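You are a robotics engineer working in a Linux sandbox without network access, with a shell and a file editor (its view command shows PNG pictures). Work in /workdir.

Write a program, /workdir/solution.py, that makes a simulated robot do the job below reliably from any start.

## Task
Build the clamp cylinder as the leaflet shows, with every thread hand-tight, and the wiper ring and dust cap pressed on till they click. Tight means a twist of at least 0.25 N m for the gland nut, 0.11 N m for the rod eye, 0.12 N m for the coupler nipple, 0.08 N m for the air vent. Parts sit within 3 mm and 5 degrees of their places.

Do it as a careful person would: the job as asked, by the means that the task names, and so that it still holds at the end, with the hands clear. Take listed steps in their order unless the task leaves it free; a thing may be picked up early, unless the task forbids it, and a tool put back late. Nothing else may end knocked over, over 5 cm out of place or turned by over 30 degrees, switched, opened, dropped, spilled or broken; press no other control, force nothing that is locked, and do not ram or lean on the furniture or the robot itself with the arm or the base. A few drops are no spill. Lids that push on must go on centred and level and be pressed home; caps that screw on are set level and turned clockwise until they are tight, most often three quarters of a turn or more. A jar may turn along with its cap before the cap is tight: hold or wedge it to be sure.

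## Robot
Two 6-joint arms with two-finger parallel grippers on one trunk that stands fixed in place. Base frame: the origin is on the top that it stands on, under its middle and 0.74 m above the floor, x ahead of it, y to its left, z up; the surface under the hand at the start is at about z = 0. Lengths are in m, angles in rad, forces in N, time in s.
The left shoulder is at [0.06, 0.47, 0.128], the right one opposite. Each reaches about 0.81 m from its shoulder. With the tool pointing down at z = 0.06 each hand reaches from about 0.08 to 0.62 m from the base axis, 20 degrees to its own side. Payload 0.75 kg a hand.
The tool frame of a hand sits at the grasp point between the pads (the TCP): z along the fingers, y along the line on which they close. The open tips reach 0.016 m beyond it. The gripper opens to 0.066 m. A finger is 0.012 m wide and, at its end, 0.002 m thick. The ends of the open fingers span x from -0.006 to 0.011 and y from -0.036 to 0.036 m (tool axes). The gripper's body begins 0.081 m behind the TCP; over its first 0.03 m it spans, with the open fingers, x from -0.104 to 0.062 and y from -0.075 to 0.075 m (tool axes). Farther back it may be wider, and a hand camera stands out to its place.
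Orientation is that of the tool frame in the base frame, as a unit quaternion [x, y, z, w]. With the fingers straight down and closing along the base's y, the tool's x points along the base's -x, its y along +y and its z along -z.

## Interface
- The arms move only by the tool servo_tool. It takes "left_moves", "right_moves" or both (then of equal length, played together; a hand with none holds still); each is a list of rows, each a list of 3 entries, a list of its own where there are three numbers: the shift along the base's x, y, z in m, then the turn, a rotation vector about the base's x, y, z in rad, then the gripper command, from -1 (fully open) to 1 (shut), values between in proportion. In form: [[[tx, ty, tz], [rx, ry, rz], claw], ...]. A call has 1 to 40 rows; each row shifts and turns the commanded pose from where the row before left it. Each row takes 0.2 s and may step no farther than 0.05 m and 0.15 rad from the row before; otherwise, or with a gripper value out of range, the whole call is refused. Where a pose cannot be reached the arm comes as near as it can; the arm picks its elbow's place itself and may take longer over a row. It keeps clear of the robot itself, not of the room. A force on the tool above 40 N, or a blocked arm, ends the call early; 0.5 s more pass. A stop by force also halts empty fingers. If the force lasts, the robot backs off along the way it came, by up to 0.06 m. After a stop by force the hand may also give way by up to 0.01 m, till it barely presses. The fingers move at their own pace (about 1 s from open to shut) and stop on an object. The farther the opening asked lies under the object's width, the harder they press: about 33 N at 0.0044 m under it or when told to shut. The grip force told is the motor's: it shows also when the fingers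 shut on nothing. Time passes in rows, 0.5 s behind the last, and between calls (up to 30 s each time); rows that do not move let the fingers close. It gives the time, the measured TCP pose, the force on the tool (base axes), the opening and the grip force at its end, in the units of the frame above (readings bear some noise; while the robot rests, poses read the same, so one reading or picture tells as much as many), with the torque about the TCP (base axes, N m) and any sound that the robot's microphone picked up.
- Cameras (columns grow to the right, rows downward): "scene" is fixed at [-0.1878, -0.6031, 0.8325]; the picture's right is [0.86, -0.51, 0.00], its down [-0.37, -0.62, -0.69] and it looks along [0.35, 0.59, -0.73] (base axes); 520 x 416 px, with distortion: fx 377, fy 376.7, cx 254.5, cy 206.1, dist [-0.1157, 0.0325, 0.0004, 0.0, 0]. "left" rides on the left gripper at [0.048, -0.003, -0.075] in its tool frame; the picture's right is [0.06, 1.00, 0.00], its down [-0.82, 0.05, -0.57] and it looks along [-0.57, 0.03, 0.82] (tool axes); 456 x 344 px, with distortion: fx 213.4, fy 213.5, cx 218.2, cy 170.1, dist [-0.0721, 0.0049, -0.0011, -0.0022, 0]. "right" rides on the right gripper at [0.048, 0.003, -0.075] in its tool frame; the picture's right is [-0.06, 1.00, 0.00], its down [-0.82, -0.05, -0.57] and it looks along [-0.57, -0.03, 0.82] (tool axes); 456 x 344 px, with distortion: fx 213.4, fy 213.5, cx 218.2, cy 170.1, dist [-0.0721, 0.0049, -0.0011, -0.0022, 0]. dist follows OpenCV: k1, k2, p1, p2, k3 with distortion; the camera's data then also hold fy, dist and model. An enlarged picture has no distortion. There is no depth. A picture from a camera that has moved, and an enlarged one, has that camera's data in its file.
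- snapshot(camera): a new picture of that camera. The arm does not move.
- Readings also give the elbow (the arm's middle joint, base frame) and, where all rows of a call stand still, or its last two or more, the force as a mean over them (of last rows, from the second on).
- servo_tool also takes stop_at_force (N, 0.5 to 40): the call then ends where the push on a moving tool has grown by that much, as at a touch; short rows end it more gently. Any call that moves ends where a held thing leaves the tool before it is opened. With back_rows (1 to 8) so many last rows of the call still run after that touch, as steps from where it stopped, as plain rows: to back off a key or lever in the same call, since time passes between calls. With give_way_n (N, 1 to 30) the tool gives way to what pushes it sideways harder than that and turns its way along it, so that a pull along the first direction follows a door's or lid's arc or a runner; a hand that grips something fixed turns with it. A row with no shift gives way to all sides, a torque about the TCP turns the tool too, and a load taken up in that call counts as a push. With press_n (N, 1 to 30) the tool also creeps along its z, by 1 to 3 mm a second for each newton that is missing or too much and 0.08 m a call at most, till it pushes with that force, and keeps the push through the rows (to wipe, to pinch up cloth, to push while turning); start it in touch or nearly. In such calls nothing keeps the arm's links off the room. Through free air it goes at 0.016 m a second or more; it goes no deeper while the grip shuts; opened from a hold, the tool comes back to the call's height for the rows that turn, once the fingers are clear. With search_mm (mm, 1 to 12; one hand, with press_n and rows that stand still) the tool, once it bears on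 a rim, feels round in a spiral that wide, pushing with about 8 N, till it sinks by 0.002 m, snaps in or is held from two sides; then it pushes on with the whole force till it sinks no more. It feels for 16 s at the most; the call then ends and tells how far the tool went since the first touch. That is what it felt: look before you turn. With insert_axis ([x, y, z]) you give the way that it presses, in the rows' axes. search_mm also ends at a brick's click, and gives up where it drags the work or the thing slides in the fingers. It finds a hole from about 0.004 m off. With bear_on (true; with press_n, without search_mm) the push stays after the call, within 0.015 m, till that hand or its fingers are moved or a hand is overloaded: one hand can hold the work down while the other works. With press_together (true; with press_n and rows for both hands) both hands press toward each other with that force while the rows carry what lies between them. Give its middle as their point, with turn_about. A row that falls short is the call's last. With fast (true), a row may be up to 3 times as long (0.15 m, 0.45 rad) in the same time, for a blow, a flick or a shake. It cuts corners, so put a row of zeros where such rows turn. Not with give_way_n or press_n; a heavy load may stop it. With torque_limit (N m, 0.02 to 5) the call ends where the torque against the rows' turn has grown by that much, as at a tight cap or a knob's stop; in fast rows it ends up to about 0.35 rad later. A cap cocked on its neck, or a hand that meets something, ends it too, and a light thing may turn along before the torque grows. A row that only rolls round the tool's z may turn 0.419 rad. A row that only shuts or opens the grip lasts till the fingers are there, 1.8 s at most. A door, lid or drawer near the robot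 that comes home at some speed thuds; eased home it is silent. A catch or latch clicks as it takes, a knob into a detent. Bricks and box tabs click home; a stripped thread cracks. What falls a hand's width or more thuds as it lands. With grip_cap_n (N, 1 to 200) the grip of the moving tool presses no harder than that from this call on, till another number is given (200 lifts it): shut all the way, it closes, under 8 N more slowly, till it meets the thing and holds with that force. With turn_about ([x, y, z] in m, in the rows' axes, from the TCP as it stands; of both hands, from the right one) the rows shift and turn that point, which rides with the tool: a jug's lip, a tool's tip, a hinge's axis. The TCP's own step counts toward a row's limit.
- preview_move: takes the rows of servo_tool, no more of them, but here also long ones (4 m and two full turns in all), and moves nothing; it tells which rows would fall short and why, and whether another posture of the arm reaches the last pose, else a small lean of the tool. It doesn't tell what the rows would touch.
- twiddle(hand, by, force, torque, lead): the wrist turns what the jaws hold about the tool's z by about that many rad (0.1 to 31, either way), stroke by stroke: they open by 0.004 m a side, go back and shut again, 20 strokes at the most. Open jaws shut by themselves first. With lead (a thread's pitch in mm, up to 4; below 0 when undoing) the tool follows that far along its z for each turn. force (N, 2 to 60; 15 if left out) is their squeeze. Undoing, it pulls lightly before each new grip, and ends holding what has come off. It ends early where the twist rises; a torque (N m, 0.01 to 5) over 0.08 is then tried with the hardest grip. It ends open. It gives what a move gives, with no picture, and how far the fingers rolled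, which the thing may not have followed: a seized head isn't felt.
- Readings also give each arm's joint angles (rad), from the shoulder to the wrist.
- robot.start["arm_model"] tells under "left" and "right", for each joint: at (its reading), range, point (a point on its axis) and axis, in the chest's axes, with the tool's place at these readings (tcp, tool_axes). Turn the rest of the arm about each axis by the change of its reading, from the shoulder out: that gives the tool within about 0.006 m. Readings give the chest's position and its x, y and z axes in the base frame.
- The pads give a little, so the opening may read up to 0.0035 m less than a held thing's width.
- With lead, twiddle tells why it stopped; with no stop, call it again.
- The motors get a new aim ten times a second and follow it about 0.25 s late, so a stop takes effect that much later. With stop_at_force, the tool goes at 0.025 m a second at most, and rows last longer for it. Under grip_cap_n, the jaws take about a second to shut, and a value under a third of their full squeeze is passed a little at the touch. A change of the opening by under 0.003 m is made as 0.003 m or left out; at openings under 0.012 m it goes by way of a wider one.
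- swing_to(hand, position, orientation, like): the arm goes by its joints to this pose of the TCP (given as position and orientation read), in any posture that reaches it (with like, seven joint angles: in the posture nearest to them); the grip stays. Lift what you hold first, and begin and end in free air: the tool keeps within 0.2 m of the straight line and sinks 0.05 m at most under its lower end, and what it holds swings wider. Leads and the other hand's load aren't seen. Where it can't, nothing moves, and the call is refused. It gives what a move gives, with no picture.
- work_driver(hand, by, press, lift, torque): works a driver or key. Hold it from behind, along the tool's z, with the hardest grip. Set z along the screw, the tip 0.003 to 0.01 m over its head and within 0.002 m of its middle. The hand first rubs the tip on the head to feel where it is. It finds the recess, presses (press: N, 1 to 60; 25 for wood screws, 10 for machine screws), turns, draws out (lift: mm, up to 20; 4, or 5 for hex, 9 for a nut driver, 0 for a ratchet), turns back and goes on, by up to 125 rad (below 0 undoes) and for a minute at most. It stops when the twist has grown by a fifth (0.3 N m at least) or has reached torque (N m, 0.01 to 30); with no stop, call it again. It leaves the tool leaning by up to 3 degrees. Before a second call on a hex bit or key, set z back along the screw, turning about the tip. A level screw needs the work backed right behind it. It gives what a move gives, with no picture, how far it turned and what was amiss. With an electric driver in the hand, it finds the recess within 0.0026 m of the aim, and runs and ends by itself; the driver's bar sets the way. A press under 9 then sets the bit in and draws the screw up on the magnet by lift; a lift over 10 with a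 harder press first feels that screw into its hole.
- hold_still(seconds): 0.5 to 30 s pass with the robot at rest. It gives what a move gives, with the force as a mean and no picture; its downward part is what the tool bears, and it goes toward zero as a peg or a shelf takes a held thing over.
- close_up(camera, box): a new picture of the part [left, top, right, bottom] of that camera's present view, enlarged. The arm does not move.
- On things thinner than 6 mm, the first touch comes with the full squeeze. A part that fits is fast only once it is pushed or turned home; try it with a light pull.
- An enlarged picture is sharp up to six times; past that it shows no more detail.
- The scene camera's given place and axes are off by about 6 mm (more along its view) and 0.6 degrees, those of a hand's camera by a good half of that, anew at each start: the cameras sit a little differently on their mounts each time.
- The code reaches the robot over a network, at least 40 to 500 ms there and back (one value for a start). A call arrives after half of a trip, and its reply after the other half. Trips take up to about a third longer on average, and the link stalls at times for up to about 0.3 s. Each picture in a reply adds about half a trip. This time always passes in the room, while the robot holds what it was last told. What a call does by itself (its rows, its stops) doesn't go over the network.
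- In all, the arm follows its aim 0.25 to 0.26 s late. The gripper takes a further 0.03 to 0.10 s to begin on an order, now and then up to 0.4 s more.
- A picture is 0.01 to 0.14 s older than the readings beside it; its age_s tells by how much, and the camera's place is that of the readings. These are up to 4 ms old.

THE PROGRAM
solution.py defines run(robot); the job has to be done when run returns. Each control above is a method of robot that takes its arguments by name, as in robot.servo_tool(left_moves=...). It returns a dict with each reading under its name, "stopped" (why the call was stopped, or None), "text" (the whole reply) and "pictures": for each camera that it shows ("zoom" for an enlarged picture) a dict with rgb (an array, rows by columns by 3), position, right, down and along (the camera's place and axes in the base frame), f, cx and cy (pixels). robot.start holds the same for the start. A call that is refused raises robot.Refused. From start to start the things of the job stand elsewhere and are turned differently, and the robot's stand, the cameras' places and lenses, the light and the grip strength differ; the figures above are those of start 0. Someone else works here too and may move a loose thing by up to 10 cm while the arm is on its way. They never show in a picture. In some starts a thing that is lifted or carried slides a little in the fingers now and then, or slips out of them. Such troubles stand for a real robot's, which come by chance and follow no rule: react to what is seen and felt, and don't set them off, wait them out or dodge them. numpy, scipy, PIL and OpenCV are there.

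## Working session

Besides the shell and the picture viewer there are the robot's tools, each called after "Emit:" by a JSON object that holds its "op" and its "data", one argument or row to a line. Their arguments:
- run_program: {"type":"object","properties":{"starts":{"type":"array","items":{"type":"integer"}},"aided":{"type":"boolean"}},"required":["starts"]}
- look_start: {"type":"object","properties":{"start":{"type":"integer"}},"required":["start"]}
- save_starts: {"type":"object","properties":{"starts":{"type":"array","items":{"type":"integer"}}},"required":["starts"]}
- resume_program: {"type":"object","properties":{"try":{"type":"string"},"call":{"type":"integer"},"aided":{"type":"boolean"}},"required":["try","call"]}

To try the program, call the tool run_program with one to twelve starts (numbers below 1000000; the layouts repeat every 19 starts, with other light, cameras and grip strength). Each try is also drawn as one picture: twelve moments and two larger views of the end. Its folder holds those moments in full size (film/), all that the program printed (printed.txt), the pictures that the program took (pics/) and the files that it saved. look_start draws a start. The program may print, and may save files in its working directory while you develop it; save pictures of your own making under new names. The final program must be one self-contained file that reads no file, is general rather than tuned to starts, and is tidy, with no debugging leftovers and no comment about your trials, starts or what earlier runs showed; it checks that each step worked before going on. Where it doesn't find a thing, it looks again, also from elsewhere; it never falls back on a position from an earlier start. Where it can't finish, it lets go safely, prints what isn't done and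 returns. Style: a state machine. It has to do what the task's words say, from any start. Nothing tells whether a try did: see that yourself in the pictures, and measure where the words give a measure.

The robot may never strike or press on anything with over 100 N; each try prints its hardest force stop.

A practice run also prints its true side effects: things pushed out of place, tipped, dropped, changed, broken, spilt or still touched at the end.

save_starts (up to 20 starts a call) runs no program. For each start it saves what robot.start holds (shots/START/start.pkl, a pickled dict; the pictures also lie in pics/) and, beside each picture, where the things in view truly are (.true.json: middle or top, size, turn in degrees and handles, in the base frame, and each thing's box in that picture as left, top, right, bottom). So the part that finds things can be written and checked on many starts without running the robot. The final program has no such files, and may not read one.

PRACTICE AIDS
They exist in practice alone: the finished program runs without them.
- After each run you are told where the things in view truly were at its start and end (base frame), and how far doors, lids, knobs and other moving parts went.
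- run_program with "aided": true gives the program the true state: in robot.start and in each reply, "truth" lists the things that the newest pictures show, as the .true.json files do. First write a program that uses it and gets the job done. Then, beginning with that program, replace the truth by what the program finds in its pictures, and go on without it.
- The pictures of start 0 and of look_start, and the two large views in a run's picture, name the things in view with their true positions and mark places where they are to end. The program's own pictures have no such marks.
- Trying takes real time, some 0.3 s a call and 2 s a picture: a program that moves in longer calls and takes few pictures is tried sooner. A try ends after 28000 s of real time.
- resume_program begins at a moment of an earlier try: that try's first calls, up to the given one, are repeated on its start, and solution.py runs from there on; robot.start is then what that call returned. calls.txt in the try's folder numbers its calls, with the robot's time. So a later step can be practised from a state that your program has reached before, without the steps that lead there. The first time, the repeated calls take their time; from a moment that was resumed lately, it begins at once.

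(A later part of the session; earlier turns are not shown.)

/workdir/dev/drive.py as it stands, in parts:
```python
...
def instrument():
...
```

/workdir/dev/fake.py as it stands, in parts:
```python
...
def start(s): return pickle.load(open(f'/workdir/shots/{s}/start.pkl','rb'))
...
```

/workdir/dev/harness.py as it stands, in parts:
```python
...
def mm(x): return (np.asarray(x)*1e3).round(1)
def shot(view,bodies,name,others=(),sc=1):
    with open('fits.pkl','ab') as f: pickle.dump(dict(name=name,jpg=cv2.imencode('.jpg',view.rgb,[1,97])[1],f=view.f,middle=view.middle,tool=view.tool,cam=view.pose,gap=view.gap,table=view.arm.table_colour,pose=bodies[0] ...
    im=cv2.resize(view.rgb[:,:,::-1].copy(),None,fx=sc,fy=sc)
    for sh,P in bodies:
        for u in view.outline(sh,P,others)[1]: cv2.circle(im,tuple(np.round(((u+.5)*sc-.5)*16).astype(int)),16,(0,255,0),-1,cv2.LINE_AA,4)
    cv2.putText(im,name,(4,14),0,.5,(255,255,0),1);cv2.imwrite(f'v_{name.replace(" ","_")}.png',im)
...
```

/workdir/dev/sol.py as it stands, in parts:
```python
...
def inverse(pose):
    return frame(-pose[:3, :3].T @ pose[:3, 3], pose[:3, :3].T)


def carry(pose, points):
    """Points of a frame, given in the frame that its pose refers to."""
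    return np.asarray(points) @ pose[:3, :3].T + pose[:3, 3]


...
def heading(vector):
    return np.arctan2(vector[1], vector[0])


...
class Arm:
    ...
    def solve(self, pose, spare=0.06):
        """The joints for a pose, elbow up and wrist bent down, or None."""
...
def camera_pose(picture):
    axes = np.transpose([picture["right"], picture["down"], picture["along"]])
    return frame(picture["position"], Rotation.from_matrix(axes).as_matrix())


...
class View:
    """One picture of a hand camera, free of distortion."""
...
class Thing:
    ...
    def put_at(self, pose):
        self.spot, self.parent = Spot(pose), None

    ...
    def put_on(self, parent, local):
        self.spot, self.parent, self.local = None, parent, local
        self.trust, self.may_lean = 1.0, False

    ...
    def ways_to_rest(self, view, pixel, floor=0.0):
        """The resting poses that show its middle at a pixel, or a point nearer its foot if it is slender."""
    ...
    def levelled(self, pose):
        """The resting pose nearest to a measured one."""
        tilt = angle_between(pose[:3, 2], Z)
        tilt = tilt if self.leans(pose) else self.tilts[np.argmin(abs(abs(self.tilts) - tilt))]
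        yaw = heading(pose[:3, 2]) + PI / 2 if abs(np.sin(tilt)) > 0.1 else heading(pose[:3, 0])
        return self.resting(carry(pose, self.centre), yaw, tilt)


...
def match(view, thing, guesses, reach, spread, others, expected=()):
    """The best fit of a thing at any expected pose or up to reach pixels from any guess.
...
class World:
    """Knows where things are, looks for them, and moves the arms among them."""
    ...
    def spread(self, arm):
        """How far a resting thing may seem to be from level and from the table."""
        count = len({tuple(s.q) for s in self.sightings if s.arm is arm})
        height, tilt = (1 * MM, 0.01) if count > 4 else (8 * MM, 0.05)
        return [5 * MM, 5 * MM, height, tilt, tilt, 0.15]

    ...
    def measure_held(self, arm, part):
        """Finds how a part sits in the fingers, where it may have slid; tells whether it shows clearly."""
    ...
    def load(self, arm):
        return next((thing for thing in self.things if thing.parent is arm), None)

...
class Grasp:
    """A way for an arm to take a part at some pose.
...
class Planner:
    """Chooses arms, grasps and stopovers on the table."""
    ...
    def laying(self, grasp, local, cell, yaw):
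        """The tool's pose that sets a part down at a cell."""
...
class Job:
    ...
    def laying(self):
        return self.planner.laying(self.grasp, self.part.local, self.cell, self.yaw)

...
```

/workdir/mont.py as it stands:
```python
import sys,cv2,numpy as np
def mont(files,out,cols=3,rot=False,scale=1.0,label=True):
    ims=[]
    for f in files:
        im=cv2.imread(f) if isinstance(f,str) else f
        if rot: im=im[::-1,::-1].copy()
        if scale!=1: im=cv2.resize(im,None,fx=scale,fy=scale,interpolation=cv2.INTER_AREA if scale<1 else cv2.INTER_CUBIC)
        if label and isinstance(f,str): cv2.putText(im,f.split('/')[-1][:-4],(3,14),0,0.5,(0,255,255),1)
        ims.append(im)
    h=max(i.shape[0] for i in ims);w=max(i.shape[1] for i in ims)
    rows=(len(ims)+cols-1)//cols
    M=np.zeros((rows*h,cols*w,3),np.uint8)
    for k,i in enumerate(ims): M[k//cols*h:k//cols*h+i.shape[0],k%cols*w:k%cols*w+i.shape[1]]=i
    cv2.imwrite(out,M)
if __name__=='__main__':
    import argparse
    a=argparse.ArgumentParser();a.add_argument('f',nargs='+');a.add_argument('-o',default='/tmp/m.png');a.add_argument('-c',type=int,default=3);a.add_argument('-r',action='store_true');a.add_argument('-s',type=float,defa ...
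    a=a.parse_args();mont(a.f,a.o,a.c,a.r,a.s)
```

Emit:
{"op": "run_program", "data": {
  "starts": [5012,5013,5014,5015,5016,5017,5018,123457,346810,604219,777123,918273],
  "aided": false
}}

```text
start 5012: the program ran to its end; ended at 1532 s after 904 calls; force stops 0; side effects: none; picture: runs/089_start5012/film.png
truly, at the start (base frame, m): cylinder body middle [0.255, -0.035, 0.056], turned -158.0 degrees; piston rod middle [0.115, 0.022, 0.08], turned 133.0 degrees; stop tube middle [0.142, 0.358, 0.015], turned 16.0 degrees; return spring middle [0.091, 0.275, 0.027], turned 54.0 degrees; guide bush middle [0.25, 0.284, 0.011], turned 13.0 degrees; rod seal middle [0.007, 0.193, 0.004], turned -66.0 degrees; coupler nipple middle [0.284, -0.276, 0.011], turned -150.0 degrees; air vent middle [0.113, -0.05, 0.009], turned 156.0 degrees; dust cap middle [0.017, -0.259, 0.011], turned -166.0 degrees; gland nut middle [0.352, -0.265, 0.02], turned -15.0 degrees; wiper ring middle [0.17, -0.289, 0.006], turned -153.0 degrees; rod eye middle [0.354, -0.414, 0.011], turned 63.0 degrees; leaflet middle [0.494, 0.232, 0.133], turned -89.0 degrees; fitting holder middle [0.1, -0.225, 0.01], turned -90.0 degrees
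truly, at the end (base frame, m): cylinder body middle [0.255, -0.036, 0.056], turned -160.0 degrees; piston rod middle [0.267, -0.032, 0.104], turned 96.0 degrees; rod seal middle [0.267, -0.032, 0.124], turned -96.0 degrees; coupler nipple middle [0.197, -0.057, 0.063], turned 44.0 degrees; air vent middle [0.323, -0.012, 0.095], turned 98.0 degrees; dust cap middle [0.197, -0.057, 0.076], turned 162.0 degrees; gland nut middle [0.266, -0.032, 0.119], turned 167.0 degrees; wiper ring middle [0.266, -0.032, 0.139], turned -93.0 degrees; rod eye middle [0.267, -0.032, 0.195], turned 21.0 degrees; leaflet middle [0.494, 0.232, 0.133], turned -89.0 degrees; fitting holder middle [0.1, -0.225, 0.01], turned -90.0 degrees
The cylinder is built.

start 5013: the program ran to its end; ended at 1556 s after 817 calls; force stops 0; side effects: none; picture: runs/089_start5013/film.png
truly, at the start (base frame, m): cylinder body middle [0.204, 0.225, 0.056], turned 91.0 degrees; piston rod middle [0.068, 0.28, 0.08], turned -121.0 degrees; return spring middle [0.263, 0.403, 0.027], turned 37.0 degrees; guide bush middle [0.339, 0.229, 0.011], turned -172.0 degrees; rod seal middle [0.086, 0.179, 0.004], turned -53.0 degrees; coupler nipple middle [0.166, -0.37, 0.011], turned -94.0 degrees; air vent middle [0.277, -0.068, 0.009], turned -30.0 degrees; dust cap middle [0.382, -0.137, 0.011], turned -15.0 degrees; gland nut middle [0.174, 0.065, 0.02], turned 116.0 degrees; wiper ring middle [0.004, -0.19, 0.006], turned -59.0 degrees; rod eye middle [0.34, 0.038, 0.011], turned -67.0 degrees; leaflet middle [0.501, 0.219, 0.133], turned -94.0 degrees
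truly, at the end (base frame, m): cylinder body middle [0.202, 0.227, 0.056], turned 92.0 degrees; piston rod middle [0.202, 0.216, 0.104], turned -107.0 degrees; rod seal middle [0.202, 0.215, 0.124], turned -52.0 degrees; coupler nipple middle [0.2, 0.289, 0.063], turned -59.0 degrees; air vent middle [0.204, 0.156, 0.095], turned -73.0 degrees; dust cap middle [0.2, 0.289, 0.076], turned 46.0 degrees; gland nut middle [0.202, 0.216, 0.119], turned -75.0 degrees; wiper ring middle [0.202, 0.216, 0.139], turned -44.0 degrees; rod eye middle [0.202, 0.216, 0.195], turned 92.0 degrees; leaflet middle [0.501, 0.219, 0.133], turned -94.0 degrees
stop_over: stopped in row 12 (right hand): the held thing left the tool; the commanded pose is now the measured one
The cylinder is built.

start 5014: the program ran to its end; ended at 1645 s after 932 calls; force stops 0; side effects: none; picture: runs/089_start5014/film.png
truly, at the start (base frame, m): cylinder body middle [0.31, -0.066, 0.056], turned 100.0 degrees; piston rod middle [0.124, 0.03, 0.08], turned 48.0 degrees; stop tube middle [0.265, 0.103, 0.015], turned 126.0 degrees; return spring middle [-0.002, 0.279, 0.027], turned 39.0 degrees; guide bush middle [0.237, 0.358, 0.011], turned -159.0 degrees; rod seal middle [0.321, 0.335, 0.004], turned -10.0 degrees; coupler nipple middle [0.193, 0.061, 0.011], turned -53.0 degrees; air vent middle [0.223, -0.058, 0.009], turned 91.0 degrees; dust cap middle [0.16, -0.387, 0.011], turned 19.0 degrees; gland nut middle [0.182, -0.288, 0.02], turned 175.0 degrees; wiper ring middle [0.432, -0.269, 0.006], turned -3.0 degrees; rod eye middle [0.134, -0.099, 0.011], turned 143.0 degrees; leaflet middle [0.487, 0.192, 0.133], turned -91.0 degrees; fitting holder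 middle [0.1, -0.225, 0.01], turned -90.0 degrees
truly, at the end (base frame, m): cylinder body middle [0.311, -0.068, 0.056], turned 100.0 degrees; piston rod middle [0.313, -0.079, 0.104], turned -74.0 degrees; return spring middle [0.313, -0.078, 0.071], turned -56.0 degrees; coupler nipple middle [0.3, -0.006, 0.063], turned -144.0 degrees; air vent middle [0.323, -0.138, 0.095], turned 149.0 degrees; dust cap middle [0.3, -0.006, 0.077], turned -60.0 degrees; gland nut middle [0.313, -0.079, 0.119], turned -18.0 degrees; wiper ring middle [0.313, -0.079, 0.139], turned 29.0 degrees; rod eye middle [0.313, -0.079, 0.195], turned -79.0 degrees; leaflet middle [0.487, 0.192, 0.133], turned -91.0 degrees; fitting holder middle [0.1, -0.225, 0.01], turned -90.0 degrees
pick: the air vent is not where it was
The cylinder is built.

start 5015: the program ran to its end; ended at 1355 s after 814 calls; force stops 0; side effects: none; picture: runs/089_start5015/film.png
truly, at the start (base frame, m): cylinder body middle [0.237, -0.069, 0.056], turned -25.0 degrees; piston rod middle [0.085, 0.034, 0.08], turned 169.0 degrees; stop tube middle [0.286, 0.18, 0.015], turned -157.0 degrees; return spring middle [0.303, 0.082, 0.027], turned 64.0 degrees; guide bush middle [0.219, 0.198, 0.011], turned -122.0 degrees; rod seal middle [0.179, 0.105, 0.004], turned -89.0 degrees; coupler nipple middle [0.232, 0.107, 0.011], turned -32.0 degrees; dust cap middle [0.338, -0.187, 0.011], turned 115.0 degrees; gland nut middle [0.145, -0.355, 0.02], turned 26.0 degrees; wiper ring middle [0.09, -0.068, 0.006], turned -103.0 degrees; rod eye middle [0.219, -0.215, 0.011], turned 35.0 degrees; leaflet middle [0.483, 0.087, 0.133], turned -80.0 degrees; fitting holder middle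 [0.1, -0.225, 0.01], turned -90.0 degrees
truly, at the end (base frame, m): cylinder body middle [0.234, -0.074, 0.056], turned -24.0 degrees; piston rod middle [0.223, -0.069, 0.104], turned 129.0 degrees; stop tube middle [0.223, -0.069, 0.059], turned 38.0 degrees; return spring middle [0.222, -0.069, 0.071], turned -34.0 degrees; coupler nipple middle [0.291, -0.099, 0.063], turned 103.0 degrees; air vent middle [0.169, -0.045, 0.095], turned -180.0 degrees; dust cap middle [0.291, -0.099, 0.076], turned 131.0 degrees; gland nut middle [0.224, -0.069, 0.119], turned -179.0 degrees; wiper ring middle [0.224, -0.069, 0.139], turned -90.0 degrees; rod eye middle [0.223, -0.069, 0.195], turned -22.0 degrees; fitting holder middle [0.1, -0.225, 0.01], turned -90.0 degrees
The cylinder is built.

start 5016: the program ran to its end; ended at 1723 s after 835 calls; force stops 0; side effects: none; picture: runs/089_start5016/film.png
truly, at the start (base frame, m): cylinder body middle [0.146, 0.085, 0.056], turned 169.0 degrees; piston rod middle [0.275, 0.22, 0.08], turned 23.0 degrees; stop tube middle [0.133, 0.175, 0.015], turned 11.0 degrees; return spring middle [0.21, 0.484, 0.027], turned 54.0 degrees; guide bush middle [0.249, 0.354, 0.011], turned -60.0 degrees; rod seal middle [-0.016, 0.342, 0.004], turned 60.0 degrees; coupler nipple middle [0.317, -0.318, 0.011], turned 7.0 degrees; air vent middle [0.004, -0.335, 0.009], turned -106.0 degrees; dust cap middle [0.288, -0.42, 0.011], turned 97.0 degrees; gland nut middle [0.314, -0.064, 0.02], turned 106.0 degrees; wiper ring middle [0.204, -0.043, 0.006], turned 122.0 degrees; rod eye middle [0.039, -0.128, 0.011], turned -89.0 degrees; leaflet middle [0.489, 0.137, 0.133], turned -97.0 degrees;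 fitting holder middle [0.1, -0.225, 0.01], turned -90.0 degrees
truly, at the end (base frame, m): cylinder body middle [0.146, 0.089, 0.056], turned 170.0 degrees; piston rod middle [0.158, 0.086, 0.104], turned -112.0 degrees; return spring middle [0.158, 0.085, 0.071], turned -112.0 degrees; coupler nipple middle [0.084, 0.1, 0.063], turned 73.0 degrees; air vent middle [0.216, 0.076, 0.095], turned 31.0 degrees; dust cap middle [0.084, 0.1, 0.076], turned -165.0 degrees; gland nut middle [0.157, 0.087, 0.119], turned -7.0 degrees; wiper ring middle [0.157, 0.087, 0.139], turned 120.0 degrees; rod eye middle [0.157, 0.087, 0.195], turned -10.0 degrees; leaflet middle [0.489, 0.137, 0.133], turned -97.0 degrees; fitting holder middle [0.1, -0.225, 0.01], turned -90.0 degrees
The cylinder is built.

start 5017: the program ran to its end; ended at 1888 s after 1002 calls; force stops 0; side effects: none; picture: runs/089_start5017/film.png
truly, at the start (base frame, m): cylinder body middle [0.425, -0.159, 0.056], turned 62.0 degrees; piston rod middle [0.196, 0.27, 0.08], turned 32.0 degrees; stop tube middle [0.181, -0.031, 0.015], turned -26.0 degrees; return spring middle [0.02, 0.154, 0.027], turned 31.0 degrees; guide bush middle [0.278, 0.397, 0.011], turned 74.0 degrees; rod seal middle [0.078, 0.144, 0.004], turned -89.0 degrees; coupler nipple middle [0.251, 0.066, 0.011], turned 114.0 degrees; air vent middle [0.139, -0.128, 0.009], turned 122.0 degrees; dust cap middle [0.177, -0.309, 0.011], turned -146.0 degrees; gland nut middle [0.239, -0.109, 0.02], turned 86.0 degrees; wiper ring middle [0.205, -0.437, 0.006], turned -74.0 degrees; rod eye middle [0.02, -0.19, 0.011], turned 79.0 degrees; leaflet middle [0.471, 0.235, 0.133], turned -89.0 degrees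; fitting holder middle [0.1, -0.225, 0.01], turned -90.0 degrees
truly, at the end (base frame, m): cylinder body middle [0.423, -0.159, 0.056], turned 60.0 degrees; piston rod middle [0.418, -0.168, 0.104], turned 169.0 degrees; return spring middle [0.417, -0.168, 0.071], turned -165.0 degrees; rod seal middle [0.418, -0.168, 0.124], turned 52.0 degrees; coupler nipple middle [0.455, -0.105, 0.063], turned -136.0 degrees; air vent middle [0.387, -0.22, 0.095], turned 60.0 degrees; dust cap middle [0.455, -0.105, 0.076], turned -175.0 degrees; gland nut middle [0.418, -0.168, 0.119], turned -135.0 degrees; wiper ring middle [0.418, -0.168, 0.139], turned -46.0 degrees; rod eye middle [0.418, -0.169, 0.195], turned -118.0 degrees; leaflet middle [0.471, 0.235, 0.133], turned -89.0 degrees; fitting holder middle [0.1, -0.225, 0.01], turned -90.0 degrees
pick: the return spring is not where it was
The cylinder is built.

start 5018: the program ran to its end; ended at 1692 s after 921 calls; force stops 0; side effects: none; picture: runs/089_start5018/film.png
truly, at the start (base frame, m): cylinder body middle [0.125, -0.046, 0.056], turned -103.0 degrees; piston rod middle [0.064, 0.305, 0.08], turned -123.0 degrees; stop tube middle [0.289, 0.328, 0.015], turned -139.0 degrees; return spring middle [0.208, 0.27, 0.027], turned -102.0 degrees; guide bush middle [0.316, 0.149, 0.011], turned 169.0 degrees; rod seal middle [0.219, 0.007, 0.004], turned 9.0 degrees; coupler nipple middle [0.318, -0.021, 0.011], turned -120.0 degrees; air vent middle [0.211, -0.285, 0.009], turned -71.0 degrees; dust cap middle [0.1, -0.336, 0.011], turned -80.0 degrees; gland nut middle [0.386, -0.252, 0.02], turned 179.0 degrees; wiper ring middle [0.255, -0.088, 0.006], turned -62.0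 degrees; rod eye middle [0.021, -0.238, 0.011], turned 21.0 degrees; leaflet middle [0.507, 0.202, 0.133], turned -88.0 degrees; fitting holder middle [0.1, -0.225, 0.01], turned -90.0 degrees
truly, at the end (base frame, m): cylinder body middle [0.126, -0.051, 0.056], turned -105.0 degrees; piston rod middle [0.129, -0.04, 0.104], turned -123.0 degrees; coupler nipple middle [0.109, -0.112, 0.063], turned -179.0 degrees; air vent middle [0.145, 0.018, 0.095], turned 179.0 degrees; dust cap middle [0.109, -0.111, 0.078], turned -78.0 degrees; gland nut middle [0.129, -0.04, 0.119], turned 17.0 degrees; wiper ring middle [0.129, -0.04, 0.139], turned -48.0 degrees; rod eye middle [0.129, -0.04, 0.195], turned 73.0 degrees; leaflet middle [0.507, 0.202, 0.133], turned -88.0 degrees; fitting holder middle [0.1, -0.225, 0.01], turned -90.0 degrees
The cylinder is built.

start 123457: the program ran to its end; ended at 1793 s after 851 calls; force stops 0; side effects: none; picture: runs/089_start123457/film.png
truly, at the start (base frame, m): cylinder body middle [0.272, 0.081, 0.056], turned 158.0 degrees; piston rod middle [0.297, -0.066, 0.08], turned 75.0 degrees; stop tube middle [0.178, 0.282, 0.015], turned 148.0 degrees; return spring middle [0.316, 0.212, 0.027], turned 153.0 degrees; guide bush middle [0.119, 0.187, 0.011], turned -7.0 degrees; coupler nipple middle [0.008, -0.275, 0.011], turned -107.0 degrees; air vent middle [0.088, -0.08, 0.009], turned 7.0 degrees; dust cap middle [0.133, -0.067, 0.011], turned 21.0 degrees; gland nut middle [0.246, -0.206, 0.02], turned 146.0 degrees; wiper ring middle [0.14, 0.001, 0.006], turned -73.0 degrees; rod eye middle [0.219, -0.311, 0.011], turned -75.0 degrees; leaflet middle [0.51, 0.231, 0.133], turned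 -94.0 degrees; fitting holder middle [0.1, -0.225, 0.01], turned -90.0 degrees
truly, at the end (base frame, m): cylinder body middle [0.271, 0.082, 0.056], turned 158.0 degrees; piston rod middle [0.282, 0.078, 0.104], turned 92.0 degrees; stop tube middle [0.282, 0.078, 0.059], turned 17.0 degrees; return spring middle [0.283, 0.078, 0.071], turned 24.0 degrees; guide bush middle [0.281, 0.078, 0.109], turned 9.0 degrees; rod seal middle [0.282, 0.078, 0.124], turned -64.0 degrees; coupler nipple middle [0.213, 0.106, 0.063], turned -75.0 degrees; air vent middle [0.337, 0.056, 0.095], turned 167.0 degrees; dust cap middle [0.213, 0.106, 0.076], turned 35.0 degrees; gland nut middle [0.281, 0.078, 0.119], turned 46.0 degrees; wiper ring middle [0.281, 0.078, 0.139], turned -43.0 degrees; rod eye middle [0.282, 0.078, 0.195], turned -21.0 degrees; leaflet middle [0.51, 0.231, 0.133], turned -94.0 degrees; fitting holder middle [0.1, -0.225, 0.01], turned -90.0 degrees
pick: stopped in row 7 (left hand): the held thing left the tool; the commanded pose is now the measured one
pick: the gland nut is not where it was
The cylinder is built.

start 346810: the program ran to its end; ended at 1386 s after 895 calls; force stops 0; side effects: none; picture: runs/089_start346810/film.png
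truly, at the start (base frame, m): cylinder body middle [0.12, 0.099, 0.056], turned 79.0 degrees; piston rod middle [0.248, 0.113, 0.08], turned -116.0 degrees; stop tube middle [0.254, 0.196, 0.015], turned 157.0 degrees; return spring middle [0.199, 0.318, 0.027], turned 142.0 degrees; guide bush middle [0.286, 0.461, 0.011], turned 23.0 degrees; rod seal middle [0.097, 0.33, 0.004], turned 89.0 degrees; coupler nipple middle [0.11, -0.309, 0.011], turned -35.0 degrees; air vent middle [0.252, 0.038, 0.009], turned 62.0 degrees; dust cap middle [0.226, -0.218, 0.011], turned 9.0 degrees; gland nut middle [0.148, -0.065, 0.02], turned -61.0 degrees; wiper ring middle [0.263, -0.118, 0.006], turned 118.0 degrees; rod eye middle [-0.002, -0.296, 0.011], turned 94.0 degrees; leaflet middle [0.47, 0.273, 0.133], turned -89.0 degrees; fitting holder middle [0.1, -0.225, 0.01], turned -90.0 degrees
truly, at the end (base frame, m): cylinder body middle [0.119, 0.109, 0.056], turned 77.0 degrees; piston rod middle [0.116, 0.098, 0.104], turned 36.0 degrees; stop tube middle [0.116, 0.098, 0.059], turned -82.0 degrees; return spring middle [0.116, 0.099, 0.071], turned -77.0 degrees; guide bush middle [0.116, 0.098, 0.109], turned -64.0 degrees; coupler nipple middle [0.133, 0.17, 0.063], turned -59.0 degrees; air vent middle [0.103, 0.04, 0.095], turned 88.0 degrees; dust cap middle [0.133, 0.17, 0.076], turned -25.0 degrees; gland nut middle [0.116, 0.098, 0.119], turned 95.0 degrees; wiper ring middle [0.116, 0.098, 0.139], turned 104.0 degrees; rod eye middle [0.116, 0.098, 0.195], turned -103.0 degrees; leaflet middle [0.47, 0.273, 0.133], turned -89.0 degrees; fitting holder middle [0.1, -0.225, 0.01], turned -90.0 degrees
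pick: the stop tube is not where it was
The cylinder is built.

start 604219: the program ran to its end; ended at 1653 s after 844 calls; force stops 0; side effects: none; picture: runs/089_start604219/film.png
truly, at the start (base frame, m): cylinder body middle [0.146, 0.085, 0.056], turned 169.0 degrees; piston rod middle [0.275, 0.221, 0.08], turned 23.0 degrees; stop tube middle [0.133, 0.175, 0.015], turned 11.0 degrees; return spring middle [0.21, 0.484, 0.027], turned 54.0 degrees; guide bush middle [0.249, 0.354, 0.011], turned -60.0 degrees; rod seal middle [-0.016, 0.342, 0.004], turned 60.0 degrees; coupler nipple middle [0.318, -0.318, 0.011], turned 7.0 degrees; air vent middle [0.004, -0.335, 0.009], turned -106.0 degrees; dust cap middle [0.288, -0.42, 0.011], turned 97.0 degrees; gland nut middle [0.314, -0.064, 0.02], turned 106.0 degrees; wiper ring middle [0.204, -0.043, 0.006], turned 122.0 degrees; rod eye middle [0.039, -0.128, 0.011], turned -89.0 degrees; leaflet middle [0.489, 0.137, 0.133], turned -97.0 degrees; fitting holder middle [0.1, -0.225, 0.01], turned -90.0 degrees
truly, at the end (base frame, m): cylinder body middle [0.147, 0.087, 0.056], turned 167.0 degrees; piston rod middle [0.159, 0.084, 0.104], turned -112.0 degrees; stop tube middle [0.159, 0.084, 0.059], turned 36.0 degrees; rod seal middle [0.159, 0.084, 0.124], turned -10.0 degrees; coupler nipple middle [0.086, 0.101, 0.063], turned 73.0 degrees; air vent middle [0.217, 0.07, 0.095], turned 13.0 degrees; dust cap middle [0.086, 0.101, 0.076], turned -165.0 degrees; gland nut middle [0.158, 0.084, 0.119], turned -11.0 degrees; wiper ring middle [0.158, 0.084, 0.139], turned 121.0 degrees; rod eye middle [0.159, 0.084, 0.195], turned -13.0 degrees; leaflet middle [0.489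, 0.137, 0.133], turned -97.0 degrees; fitting holder middle [0.1, -0.225, 0.01], turned -90.0 degrees
The cylinder is built.

start 777123: the program ran to its end; ended at 1333 s after 838 calls; force stops 0; side effects: none; picture: runs/089_start777123/film.png
truly, at the start (base frame, m): cylinder body middle [0.048, 0.177, 0.056], turned -81.0 degrees; piston rod middle [0.307, 0.1, 0.08], turned -133.0 degrees; stop tube middle [0.226, 0.18, 0.015], turned -12.0 degrees; return spring middle [0.244, 0.312, 0.027], turned 4.0 degrees; guide bush middle [0.148, 0.28, 0.011], turned 10.0 degrees; rod seal middle [0.185, -0.028, 0.004], turned 64.0 degrees; coupler nipple middle [0.194, -0.444, 0.011], turned -144.0 degrees; air vent middle [0.233, -0.074, 0.009], turned -91.0 degrees; dust cap middle [0.324, -0.259, 0.011], turned -84.0 degrees; gland nut middle [0.273, -0.002, 0.02], turned -167.0 degrees; wiper ring middle [0.389, -0.315, 0.006], turned -151.0 degrees; rod eye middle [0.13, -0.345, 0.011], turned -103.0 degrees; leaflet middle [0.484, 0.212, 0.133], turned -86.0 degrees; fitting holder middle [0.1, -0.225, 0.01], turned -90.0 degrees
truly, at the end (base frame, m): cylinder body middle [0.05, 0.182, 0.056], turned -81.0 degrees; piston rod middle [0.049, 0.193, 0.104], turned 40.0 degrees; guide bush middle [0.048, 0.193, 0.109], turned -18.0 degrees; rod seal middle [0.049, 0.193, 0.124], turned -121.0 degrees; coupler nipple middle [0.06, 0.12, 0.063], turned -45.0 degrees; air vent middle [0.039, 0.252, 0.095], turned -60.0 degrees; dust cap middle [0.06, 0.12, 0.076], turned -71.0 degrees; gland nut middle [0.048, 0.193, 0.119], turned -44.0 degrees; wiper ring middle [0.048, 0.193, 0.139], turned -91.0 degrees; rod eye middle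 [0.049, 0.193, 0.195], turned -82.0 degrees; leaflet middle [0.484, 0.212, 0.133], turned -86.0 degrees; fitting holder middle [0.1, -0.225, 0.01], turned -90.0 degrees
The cylinder is built.

start 918273: the program ran to its end; ended at 483 s after 273 calls; force stops 4, the hardest at 57 N; side effects: none; picture: runs/089_start918273/film.png
truly, at the start (base frame, m): cylinder body middle [0.12, 0.099, 0.056], turned 79.0 degrees; piston rod middle [0.248, 0.113, 0.08], turned -116.0 degrees; stop tube middle [0.254, 0.195, 0.015], turned 157.0 degrees; return spring middle [0.199, 0.318, 0.027], turned 142.0 degrees; guide bush middle [0.286, 0.46, 0.011], turned 23.0 degrees; rod seal middle [0.097, 0.33, 0.004], turned 89.0 degrees; coupler nipple middle [0.11, -0.309, 0.011], turned -35.0 degrees; air vent middle [0.252, 0.038, 0.009], turned 62.0 degrees; dust cap middle [0.226, -0.218, 0.011], turned 9.0 degrees; gland nut middle [0.148, -0.065, 0.02], turned -61.0 degrees; wiper ring middle [0.263, -0.118, 0.006], turned 118.0 degrees; rod eye middle [-0.002, -0.296, 0.011], turned 94.0 degrees; leaflet middle [0.47, 0.273, 0.133], turned -89.0 degrees; fitting holder middle [0.1, -0.225, 0.01], turned -90.0 degrees
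truly, at the end (base frame, m): cylinder body middle [0.12, 0.101, 0.056], turned 78.0 degrees; piston rod middle [0.248, 0.113, 0.08], turned -116.0 degrees; stop tube middle [0.254, 0.195, 0.015], turned 157.0 degrees; return spring middle [0.199, 0.318, 0.027], turned 142.0 degrees; guide bush middle [0.286, 0.46, 0.011], turned 23.0 degrees; rod seal middle [0.097, 0.33, 0.004], turned 89.0 degrees; coupler nipple middle [0.125, -0.364, 0.011], turned -172.0 degrees; air vent middle [0.105, 0.031, 0.095], turned 90.0 degrees; dust cap middle [0.226, -0.218, 0.011], turned 9.0 degrees; gland nut middle [0.148, -0.065, 0.02], turned -61.0 degrees; wiper ring middle [0.263, -0.118, 0.006], turned 118.0 degrees; rod eye middle [-0.002, -0.296, 0.011], turned 94.0 degrees; leaflet middle [0.47, 0.273, 0.133], turned -89.0 degrees; fitting holder middle [0.1, -0.225, 0.01], turned -90.0 degrees
stop_over: stopped in row 5 (right hand): the held thing left the tool; the commanded pose is now the measured one
pick: the fingers did not close on the coupler nipple
pick: the fingers did not close on the coupler nipple
pick: stopped in row 7 (right hand): the held thing left the tool; the commanded pose is now the measured one
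set_down: stopped in row 2 (right hand): the force on the tool passed its limit at 52 N (the readings are from after the stop); the commanded pose is now the measured one
set_down: stopped in row 4 (right hand): the force on the tool passed its limit at 57 N (the readings are from after the stop); the commanded pose is now the measured one
set_down: stopped in row 3 (right hand): the force on the tool passed its limit at 40 N (the readings are from after the stop); the commanded pose is now the measured one
set_down: stopped in row 4 (right hand): the force on the tool passed its limit at 49 N (the readings are from after the stop); the commanded pose is now the measured one
Not done: coupler nipple, dust cap, piston rod, stop tube, return spring, guide bush, rod seal, gland nut, wiper ring, rod eye
```

```bash
cd /workdir/runs/089_start918273; ls pics | grep -v json | tail -32 | tr '\n' ' '; echo; sed -n '175,273p' calls.txt | awk '{print $1,$2,substr($4,1,5)}' | tr '\n' ';'; cd pics; python3 /workdir/mont.py $(ls | grep -v json | tail -25) -c 5 -s 0.75 -o /tmp/x.png
```

```text
133_zoom.png 150_zoom.png 151_zoom.png 166_zoom.png 167_zoom.png 177_zoom.png 178_zoom.png 188_zoom.png 189_zoom.png 199_zoom.png 200_zoom.png 213_zoom.png 214_zoom.png 225_zoom.png 226_zoom.png 238_zoom.png 239_zoom.png 241_zoom.png 248_zoom.png 253_right.png 254_zoom.png 256_zoom.png 265_zoom.png 273_zoom.png 283_right.png 284_zoom.png 286_zoom.png 293_zoom.png 294_zoom.png 298_zoom.png 302_zoom.png 305_zoom.png 
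175 300.1 servo;176 300.9 servo;177 301.9 servo;178 305.3 servo;179 310.4 servo;180 311.4 servo;181 313.4 servo;182 315.8 servo;183 315.9 close;184 316.7 close;185 318.2 servo;186 319.2 servo;187 320.0 servo;188 320.9 servo;189 331.2 servo;190 334.4 servo;191 335.4 servo;192 337.3 servo;193 339.7 servo;194 339.8 close;195 340.6 close;196 342.3 servo;197 343.3 servo;198 344.1 servo;199 345.1 servo;200 354.4 servo;201 356.2 servo;202 357.0 servo;203 357.8 servo;204 358.8 servo;205 360.8 servo;206 361.0 close;207 361.7 close;208 368.5 servo;209 368.6 close;210 370.5 servo;211 371.5 servo;212 372.3 servo;213 373.3 servo;214 375.5 servo;215 375.6 close;216 380.6 servo;217 381.8 servo;218 383.6 servo;219 387.1 servo;220 387.2 snaps;221 387.4 close;222 392.3 servo;223 392.4 close;224 394.4 servo;225 395.4 servo;226 396.2 servo;227 397.2 servo;228 398.4 servo;229 400.1 servo;230 402.6 servo;231 402.7 close;232 404.7 servo;233 405.7 servo;234 406.5 servo;235 407.5 servo;236 408.7 servo;237 410.5 servo;238 413.9 servo;239 414.0 close;240 416.0 servo;241 417.0 servo;242 417.8 servo;243 419.3 servo;244 421.6 servo;245 422.8 servo;246 424.6 servo;247 429.1 servo;248 429.1 snaps;249 429.4 close;250 435.1 servo;251 435.2 close;252 437.1 servo;253 438.1 servo;254 438.9 servo;255 439.9 servo;256 441.9 servo;257 442.0 close;258 452.8 close;259 456.3 servo;260 457.2 servo;261 458.6 servo;262 459.1 close;263 464.6 servo;264 466.0 servo;265 466.5 close;266 468.8 servo;267 470.2 servo;268 470.6 close;269 473.0 servo;270 474.2 servo;271 475.8 servo;272 478.2 servo;273 482.9 servo;
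```

View /tmp/x.png

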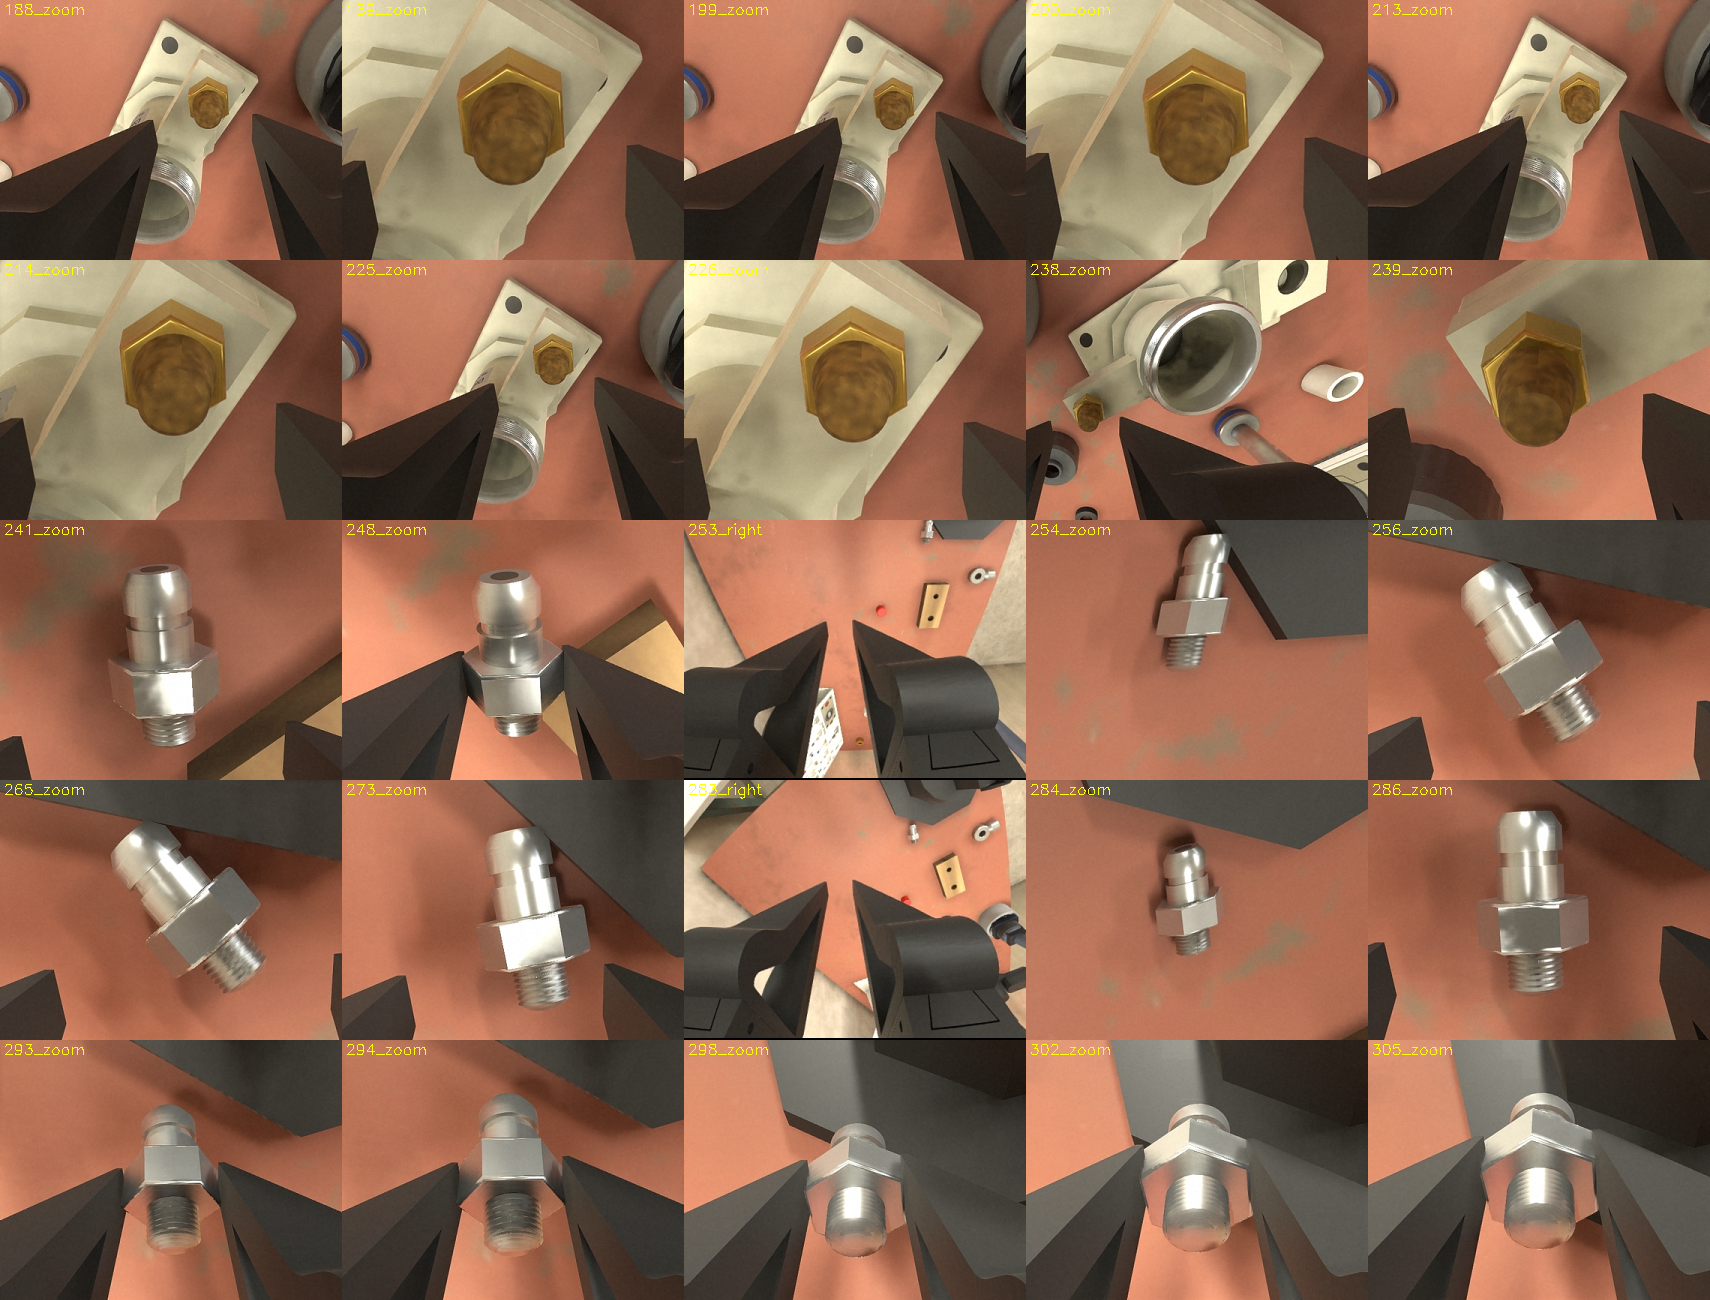

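```bash
cd /workdir/dev; python3 - <<'E'
import json,pickle,glob
from sol import *
np.set_printoptions(precision=3,suppress=True,linewidth=200)
d='/workdir/runs/089_start918273/pics/'
print(glob.glob('/workdir/shots/*')[:3])
s=pickle.load(open('/workdir/shots/3/start.pkl','rb'))
class R: start=s
w=World(R());a=w.arms[1]
for n in (241,248,256,265,273,286,293,294,298,302,305):
    p=json.load(open(d+f'{n}_zoom.json'));T=camera_pose(p)@inverse(a.given_mount)
    print(n,T[:3,3]*1e3,'z',T[:3,2],'y',T[:3,1],'q',a.solve(T,-1))
E
grep -n "ARM_FOOT\|KEEP_OUT\|TRUNK" -A3 /workdir/src/30_shapes.py | head -40; cat replay.py | head -40
```

```text
['/workdir/shots/3', '/workdir/shots/8', '/workdir/shots/5']
241 [ 101.07  -299.618   69.471] z [-0.071  0.053 -0.996] y [-0.756  0.649  0.088] q [ 1.239 -0.492  2.596  0.099  1.013  0.325]
248 [  98.893 -300.005   65.088] z [-0.061  0.051 -0.997] y [-0.763  0.642  0.079] q [ 1.263 -0.487  2.608  0.088  0.992  0.344]
256 [ 130.028 -353.027   65.015] z [-0.205 -0.179 -0.962] y [-0.822  0.566  0.069] q [ 0.943 -0.385  2.564  0.064  1.232 -0.063]
265 [ 130.9   -353.784   64.942] z [-0.212 -0.176 -0.961] y [-0.81   0.583  0.072] q [ 0.929 -0.383  2.564  0.068  1.233 -0.059]
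273 [ 124.5   -355.384   62.566] z [-0.078 -0.24  -0.968] y [-0.994  0.096  0.056] q [ 1.113 -0.411  2.589 -0.038  1.216 -0.351]
286 [ 132.163 -354.856   64.78 ] z [-0.125 -0.214 -0.969] y [-0.951  0.305  0.056] q [ 1.019 -0.401  2.571 -0.006  1.221 -0.245]
293 [ 132.125 -357.608   61.199] z [-0.132 -0.218 -0.967] y [-0.947  0.316  0.058] q [ 1.008 -0.394  2.582 -0.005  1.211 -0.246]
294 [ 132.112 -357.601   61.3  ] z [-0.132 -0.218 -0.967] y [-0.947  0.316  0.058] q [ 1.008 -0.394  2.582 -0.005  1.211 -0.246]
298 [ 130.705 -352.635   47.123] z [-0.287 -0.785 -0.549] y [-0.945  0.327  0.026] q [ 1.134  0.252  2.287 -0.072  1.591 -0.08 ]
302 [ 131.919 -350.241   60.596] z [-0.303 -0.838 -0.454] y [-0.946  0.324  0.033] q [ 1.139  0.297  2.237 -0.077  1.705 -0.086]
305 [ 131.799 -351.295   69.031] z [-0.31  -0.858 -0.411] y [-0.945  0.324  0.035] q [ 1.139  0.305  2.225 -0.079  1.758 -0.089]
46:TRUNK = [
47-    Lathe([(51, 0), (51, 55), (42, 55), (42, 90)]),
48-    Lathe([(24, 0), (24, 700)], (20, 0, 30), -Y * 0.31)]
49:ARM_FOOT = [Lathe([(105, 0), (105, 11)]), Lathe([(67, 0), (67, 85)]), Lathe([(45, 85), (45, 160)]),
50-            box((-195, 0), (-50, 50), (0, 65))]
51:KEEP_OUT = [Lathe([(96, 0), (109, 40), (100, 80), (94, 120), (80, 160), (70, 195)])]
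52-WALLS = ([box((600, 800), (-800, 800), (0, 700)), box((-400, 800), (645, 800), (0, 700)),
53-          box((-400, 800), (-800, -645), (0, 700))], np.eye(4))
54-
"""offline: run inspect on logged wide pictures; zooms faked by upsampling"""
from lab import *
class Rep:
    def __init__(s,L): s.start=L[0][3]
    def snapshot(s,camera): return s.cur
    def close_up(s,camera,box):
        p=s.cur['pictures'][camera];v=View(p,s.w.arms[camera=='right']);k=456/(box[2]-box[0]);s.nz+=1
        M=np.array([[k,0,-k*box[0]],[0,k,-k*box[1]]],float)
        return dict(s.cur,pictures={'zoom':dict({k:p[k] for k in('position','right','down','along')},rgb=cv2.warpAffine(v.rgb,M,(456,344),flags=cv2.INTER_CUBIC),f=v.f*k,cx=(v.middle[0]-box[0])*k,cy=(v.middle[1]-box[1])*k)})
for d in sorted(glob.glob('../runs/01[12]_*'))[:int(sys.argv[1])]:
    L=load(d);r=Rep(L);w=r.w=World(r);r.nz=0;V=[];t=time.time()
    for n,name,a,e in L:
        w.link.last.update(e)
        if name=='snapshot': r.cur=e;V.append(w.inspect(w.arms[a['camera']=='right']))
    m=w.locate_leaflet(V);T=views(d)[2]
    print(d,r.nz,len(w.sightings),round(time.time()-t),'leaflet',round(m,2),(difference(w.leaflet,T['leaflet'])[[0,1,5]]*1e3).round())
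    print('  ',' '.join(f"{n.split()[-1][:4]}{'-' if t.pose is None else np.round((t.middle-carry(T[n],t.centre))[:2]*1e3)}" for n,t in w.things.items()))
```

Emit:
{"op": "save_starts", "data": {
  "starts": [918273,5006]
}}

```text
shots/918273: start.pkl, pics/000_scene.true.json, pics/000_right.true.json, pics/000_left.true.json
shots/5006: start.pkl, pics/000_scene.true.json, pics/000_right.true.json, pics/000_left.true.json
```

```bash
cd /workdir/dev; cat > t60.py <<'E'
import json,pickle,glob,time,sys
from drive import *
d='/workdir/runs/089_start918273/pics/'
s=pickle.load(open('/workdir/shots/918273/start.pkl','rb'))
class R: start=s;n=0
w=World(R());a=w.arms[1]
def view(n,gap):
    p=json.load(open(d+f'{n}_zoom.json'));p['rgb']=cv2.imread(d+f'{n}_zoom.png')[:,:,::-1].copy()
    T=camera_pose(p)@inverse(a.given_mount);q=a.solve(T,-1);j=np.zeros(7);j[a.JOINTS]=q*a.signs
    w.link.last.update({'right_joint angles':j,'right_position':T[:3,3],'right_finger_gap':gap})
    return View(p,a)
part=w.parts[1]
v=view(286,.045)
part.last_seen=np.zeros(3)
f=match(v,part,list(part.ways_to_rest(v,np.array([215,165.]))),30,w.spread(a),[])
print(f.quality,f.score,mm(f.pose[:3,3]),f.pose[:3,2])
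import os;os.chdir('/tmp');shot(v,[(part.shape,f.pose)],'a286')
pose=part.levelled(f.pose);part.put_at(pose)
pl=Planner(w)
g=Grasp(a,part,pose,heading(-pose[:3,2]),.3);print(g.tool,g.local,g.width)
part.put_on(a,g.local);instrument()
for n in(293,294,298,302,305):
    v=view(n,.0235);w.close_up=lambda *x:v;R.n=n;t=time.time()
    w.measure_held(a,part);T=pl.laying(g,part.local,carry(pose,part.centre),g.yaw);print(n,round(time.time()-t,1),part.local[:3,2],mm(T[:3,3]),T[:3,2])
E
rm -f /tmp/dbg.txt /tmp/v_*; python3 t60.py; cat /tmp/dbg.txt; python3 /workdir/mont.py /tmp/v_*.png -c 3 -s 1 -o /tmp/x.png
```

```text
0.9226618289795907 0.3729718410124255 [ 138.9 -342.8   12.5] [-0.3184 -0.9321 -0.1728]
[[-0.3088 -0.9463  0.0955  0.1335]
 [-0.904   0.3233  0.2797 -0.3587]
 [-0.2955  0.     -0.9553  0.025 ]
 [ 0.      0.      0.      1.    ]] [[-0.     -0.08    0.9968 -0.013 ]
 [-1.     -0.     -0.     -0.    ]
 [ 0.     -0.9968 -0.08    0.0142]
 [ 0.      0.      0.      1.    ]] 0.02540341184434359
293 16.0 [ 0.9968 -0.     -0.08  ] [ 134.5 -355.9   24.2] [ 0.0259  0.0757 -0.9968]
294 16.8 [ 0.9968 -0.     -0.08  ] [ 134.5 -355.9   24.2] [ 0.0259  0.0757 -0.9968]
298 17.3 [ 0.9968 -0.     -0.08  ] [ 134.5 -355.9   24.2] [ 0.0259  0.0757 -0.9968]
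302 16.9 [ 0.9968 -0.     -0.08  ] [ 134.5 -355.9   24.2] [ 0.0259  0.0757 -0.9968]
305 15.9 [ 0.9968 -0.     -0.08  ] [ 134.5 -355.9   24.2] [ 0.0259  0.0757 -0.9968]
   293 HELD coupler nipple False e [0.17, 0.17, 0.16, 0.15] n [275, 280] [-13.   -0.   14.2] axis [996.8  -0.  -80. ] change [0. 0. 0. 0. 0. 0.] of 150
   294 HELD coupler nipple False e [0.19, 0.16, 0.16, 0.15] n [286, 292] [-13.   -0.   14.2] axis [996.8  -0.  -80. ] change [0. 0. 0. 0. 0. 0.] of 150
   298 HELD coupler nipple False e [0.05, 0.05, 0.05, 0.05] n [289, 293] [-13.   -0.   14.2] axis [996.8  -0.  -80. ] change [0. 0. 0. 0. 0. 0.] of 150
   302 HELD coupler nipple False e [0.07, 0.07, 0.07, 0.07] n [240, 241] [-13.   -0.   14.2] axis [996.8  -0.  -80. ] change [0. 0. 0. 0. 0. 0.] of 150
   305 HELD coupler nipple False e [0.13, 0.11, 0.09, 0.08] n [230, 235] [-13.   -0.   14.2] axis [996.8  -0.  -80. ] change [0. 0. 0. 0. 0. 0.] of 150
```

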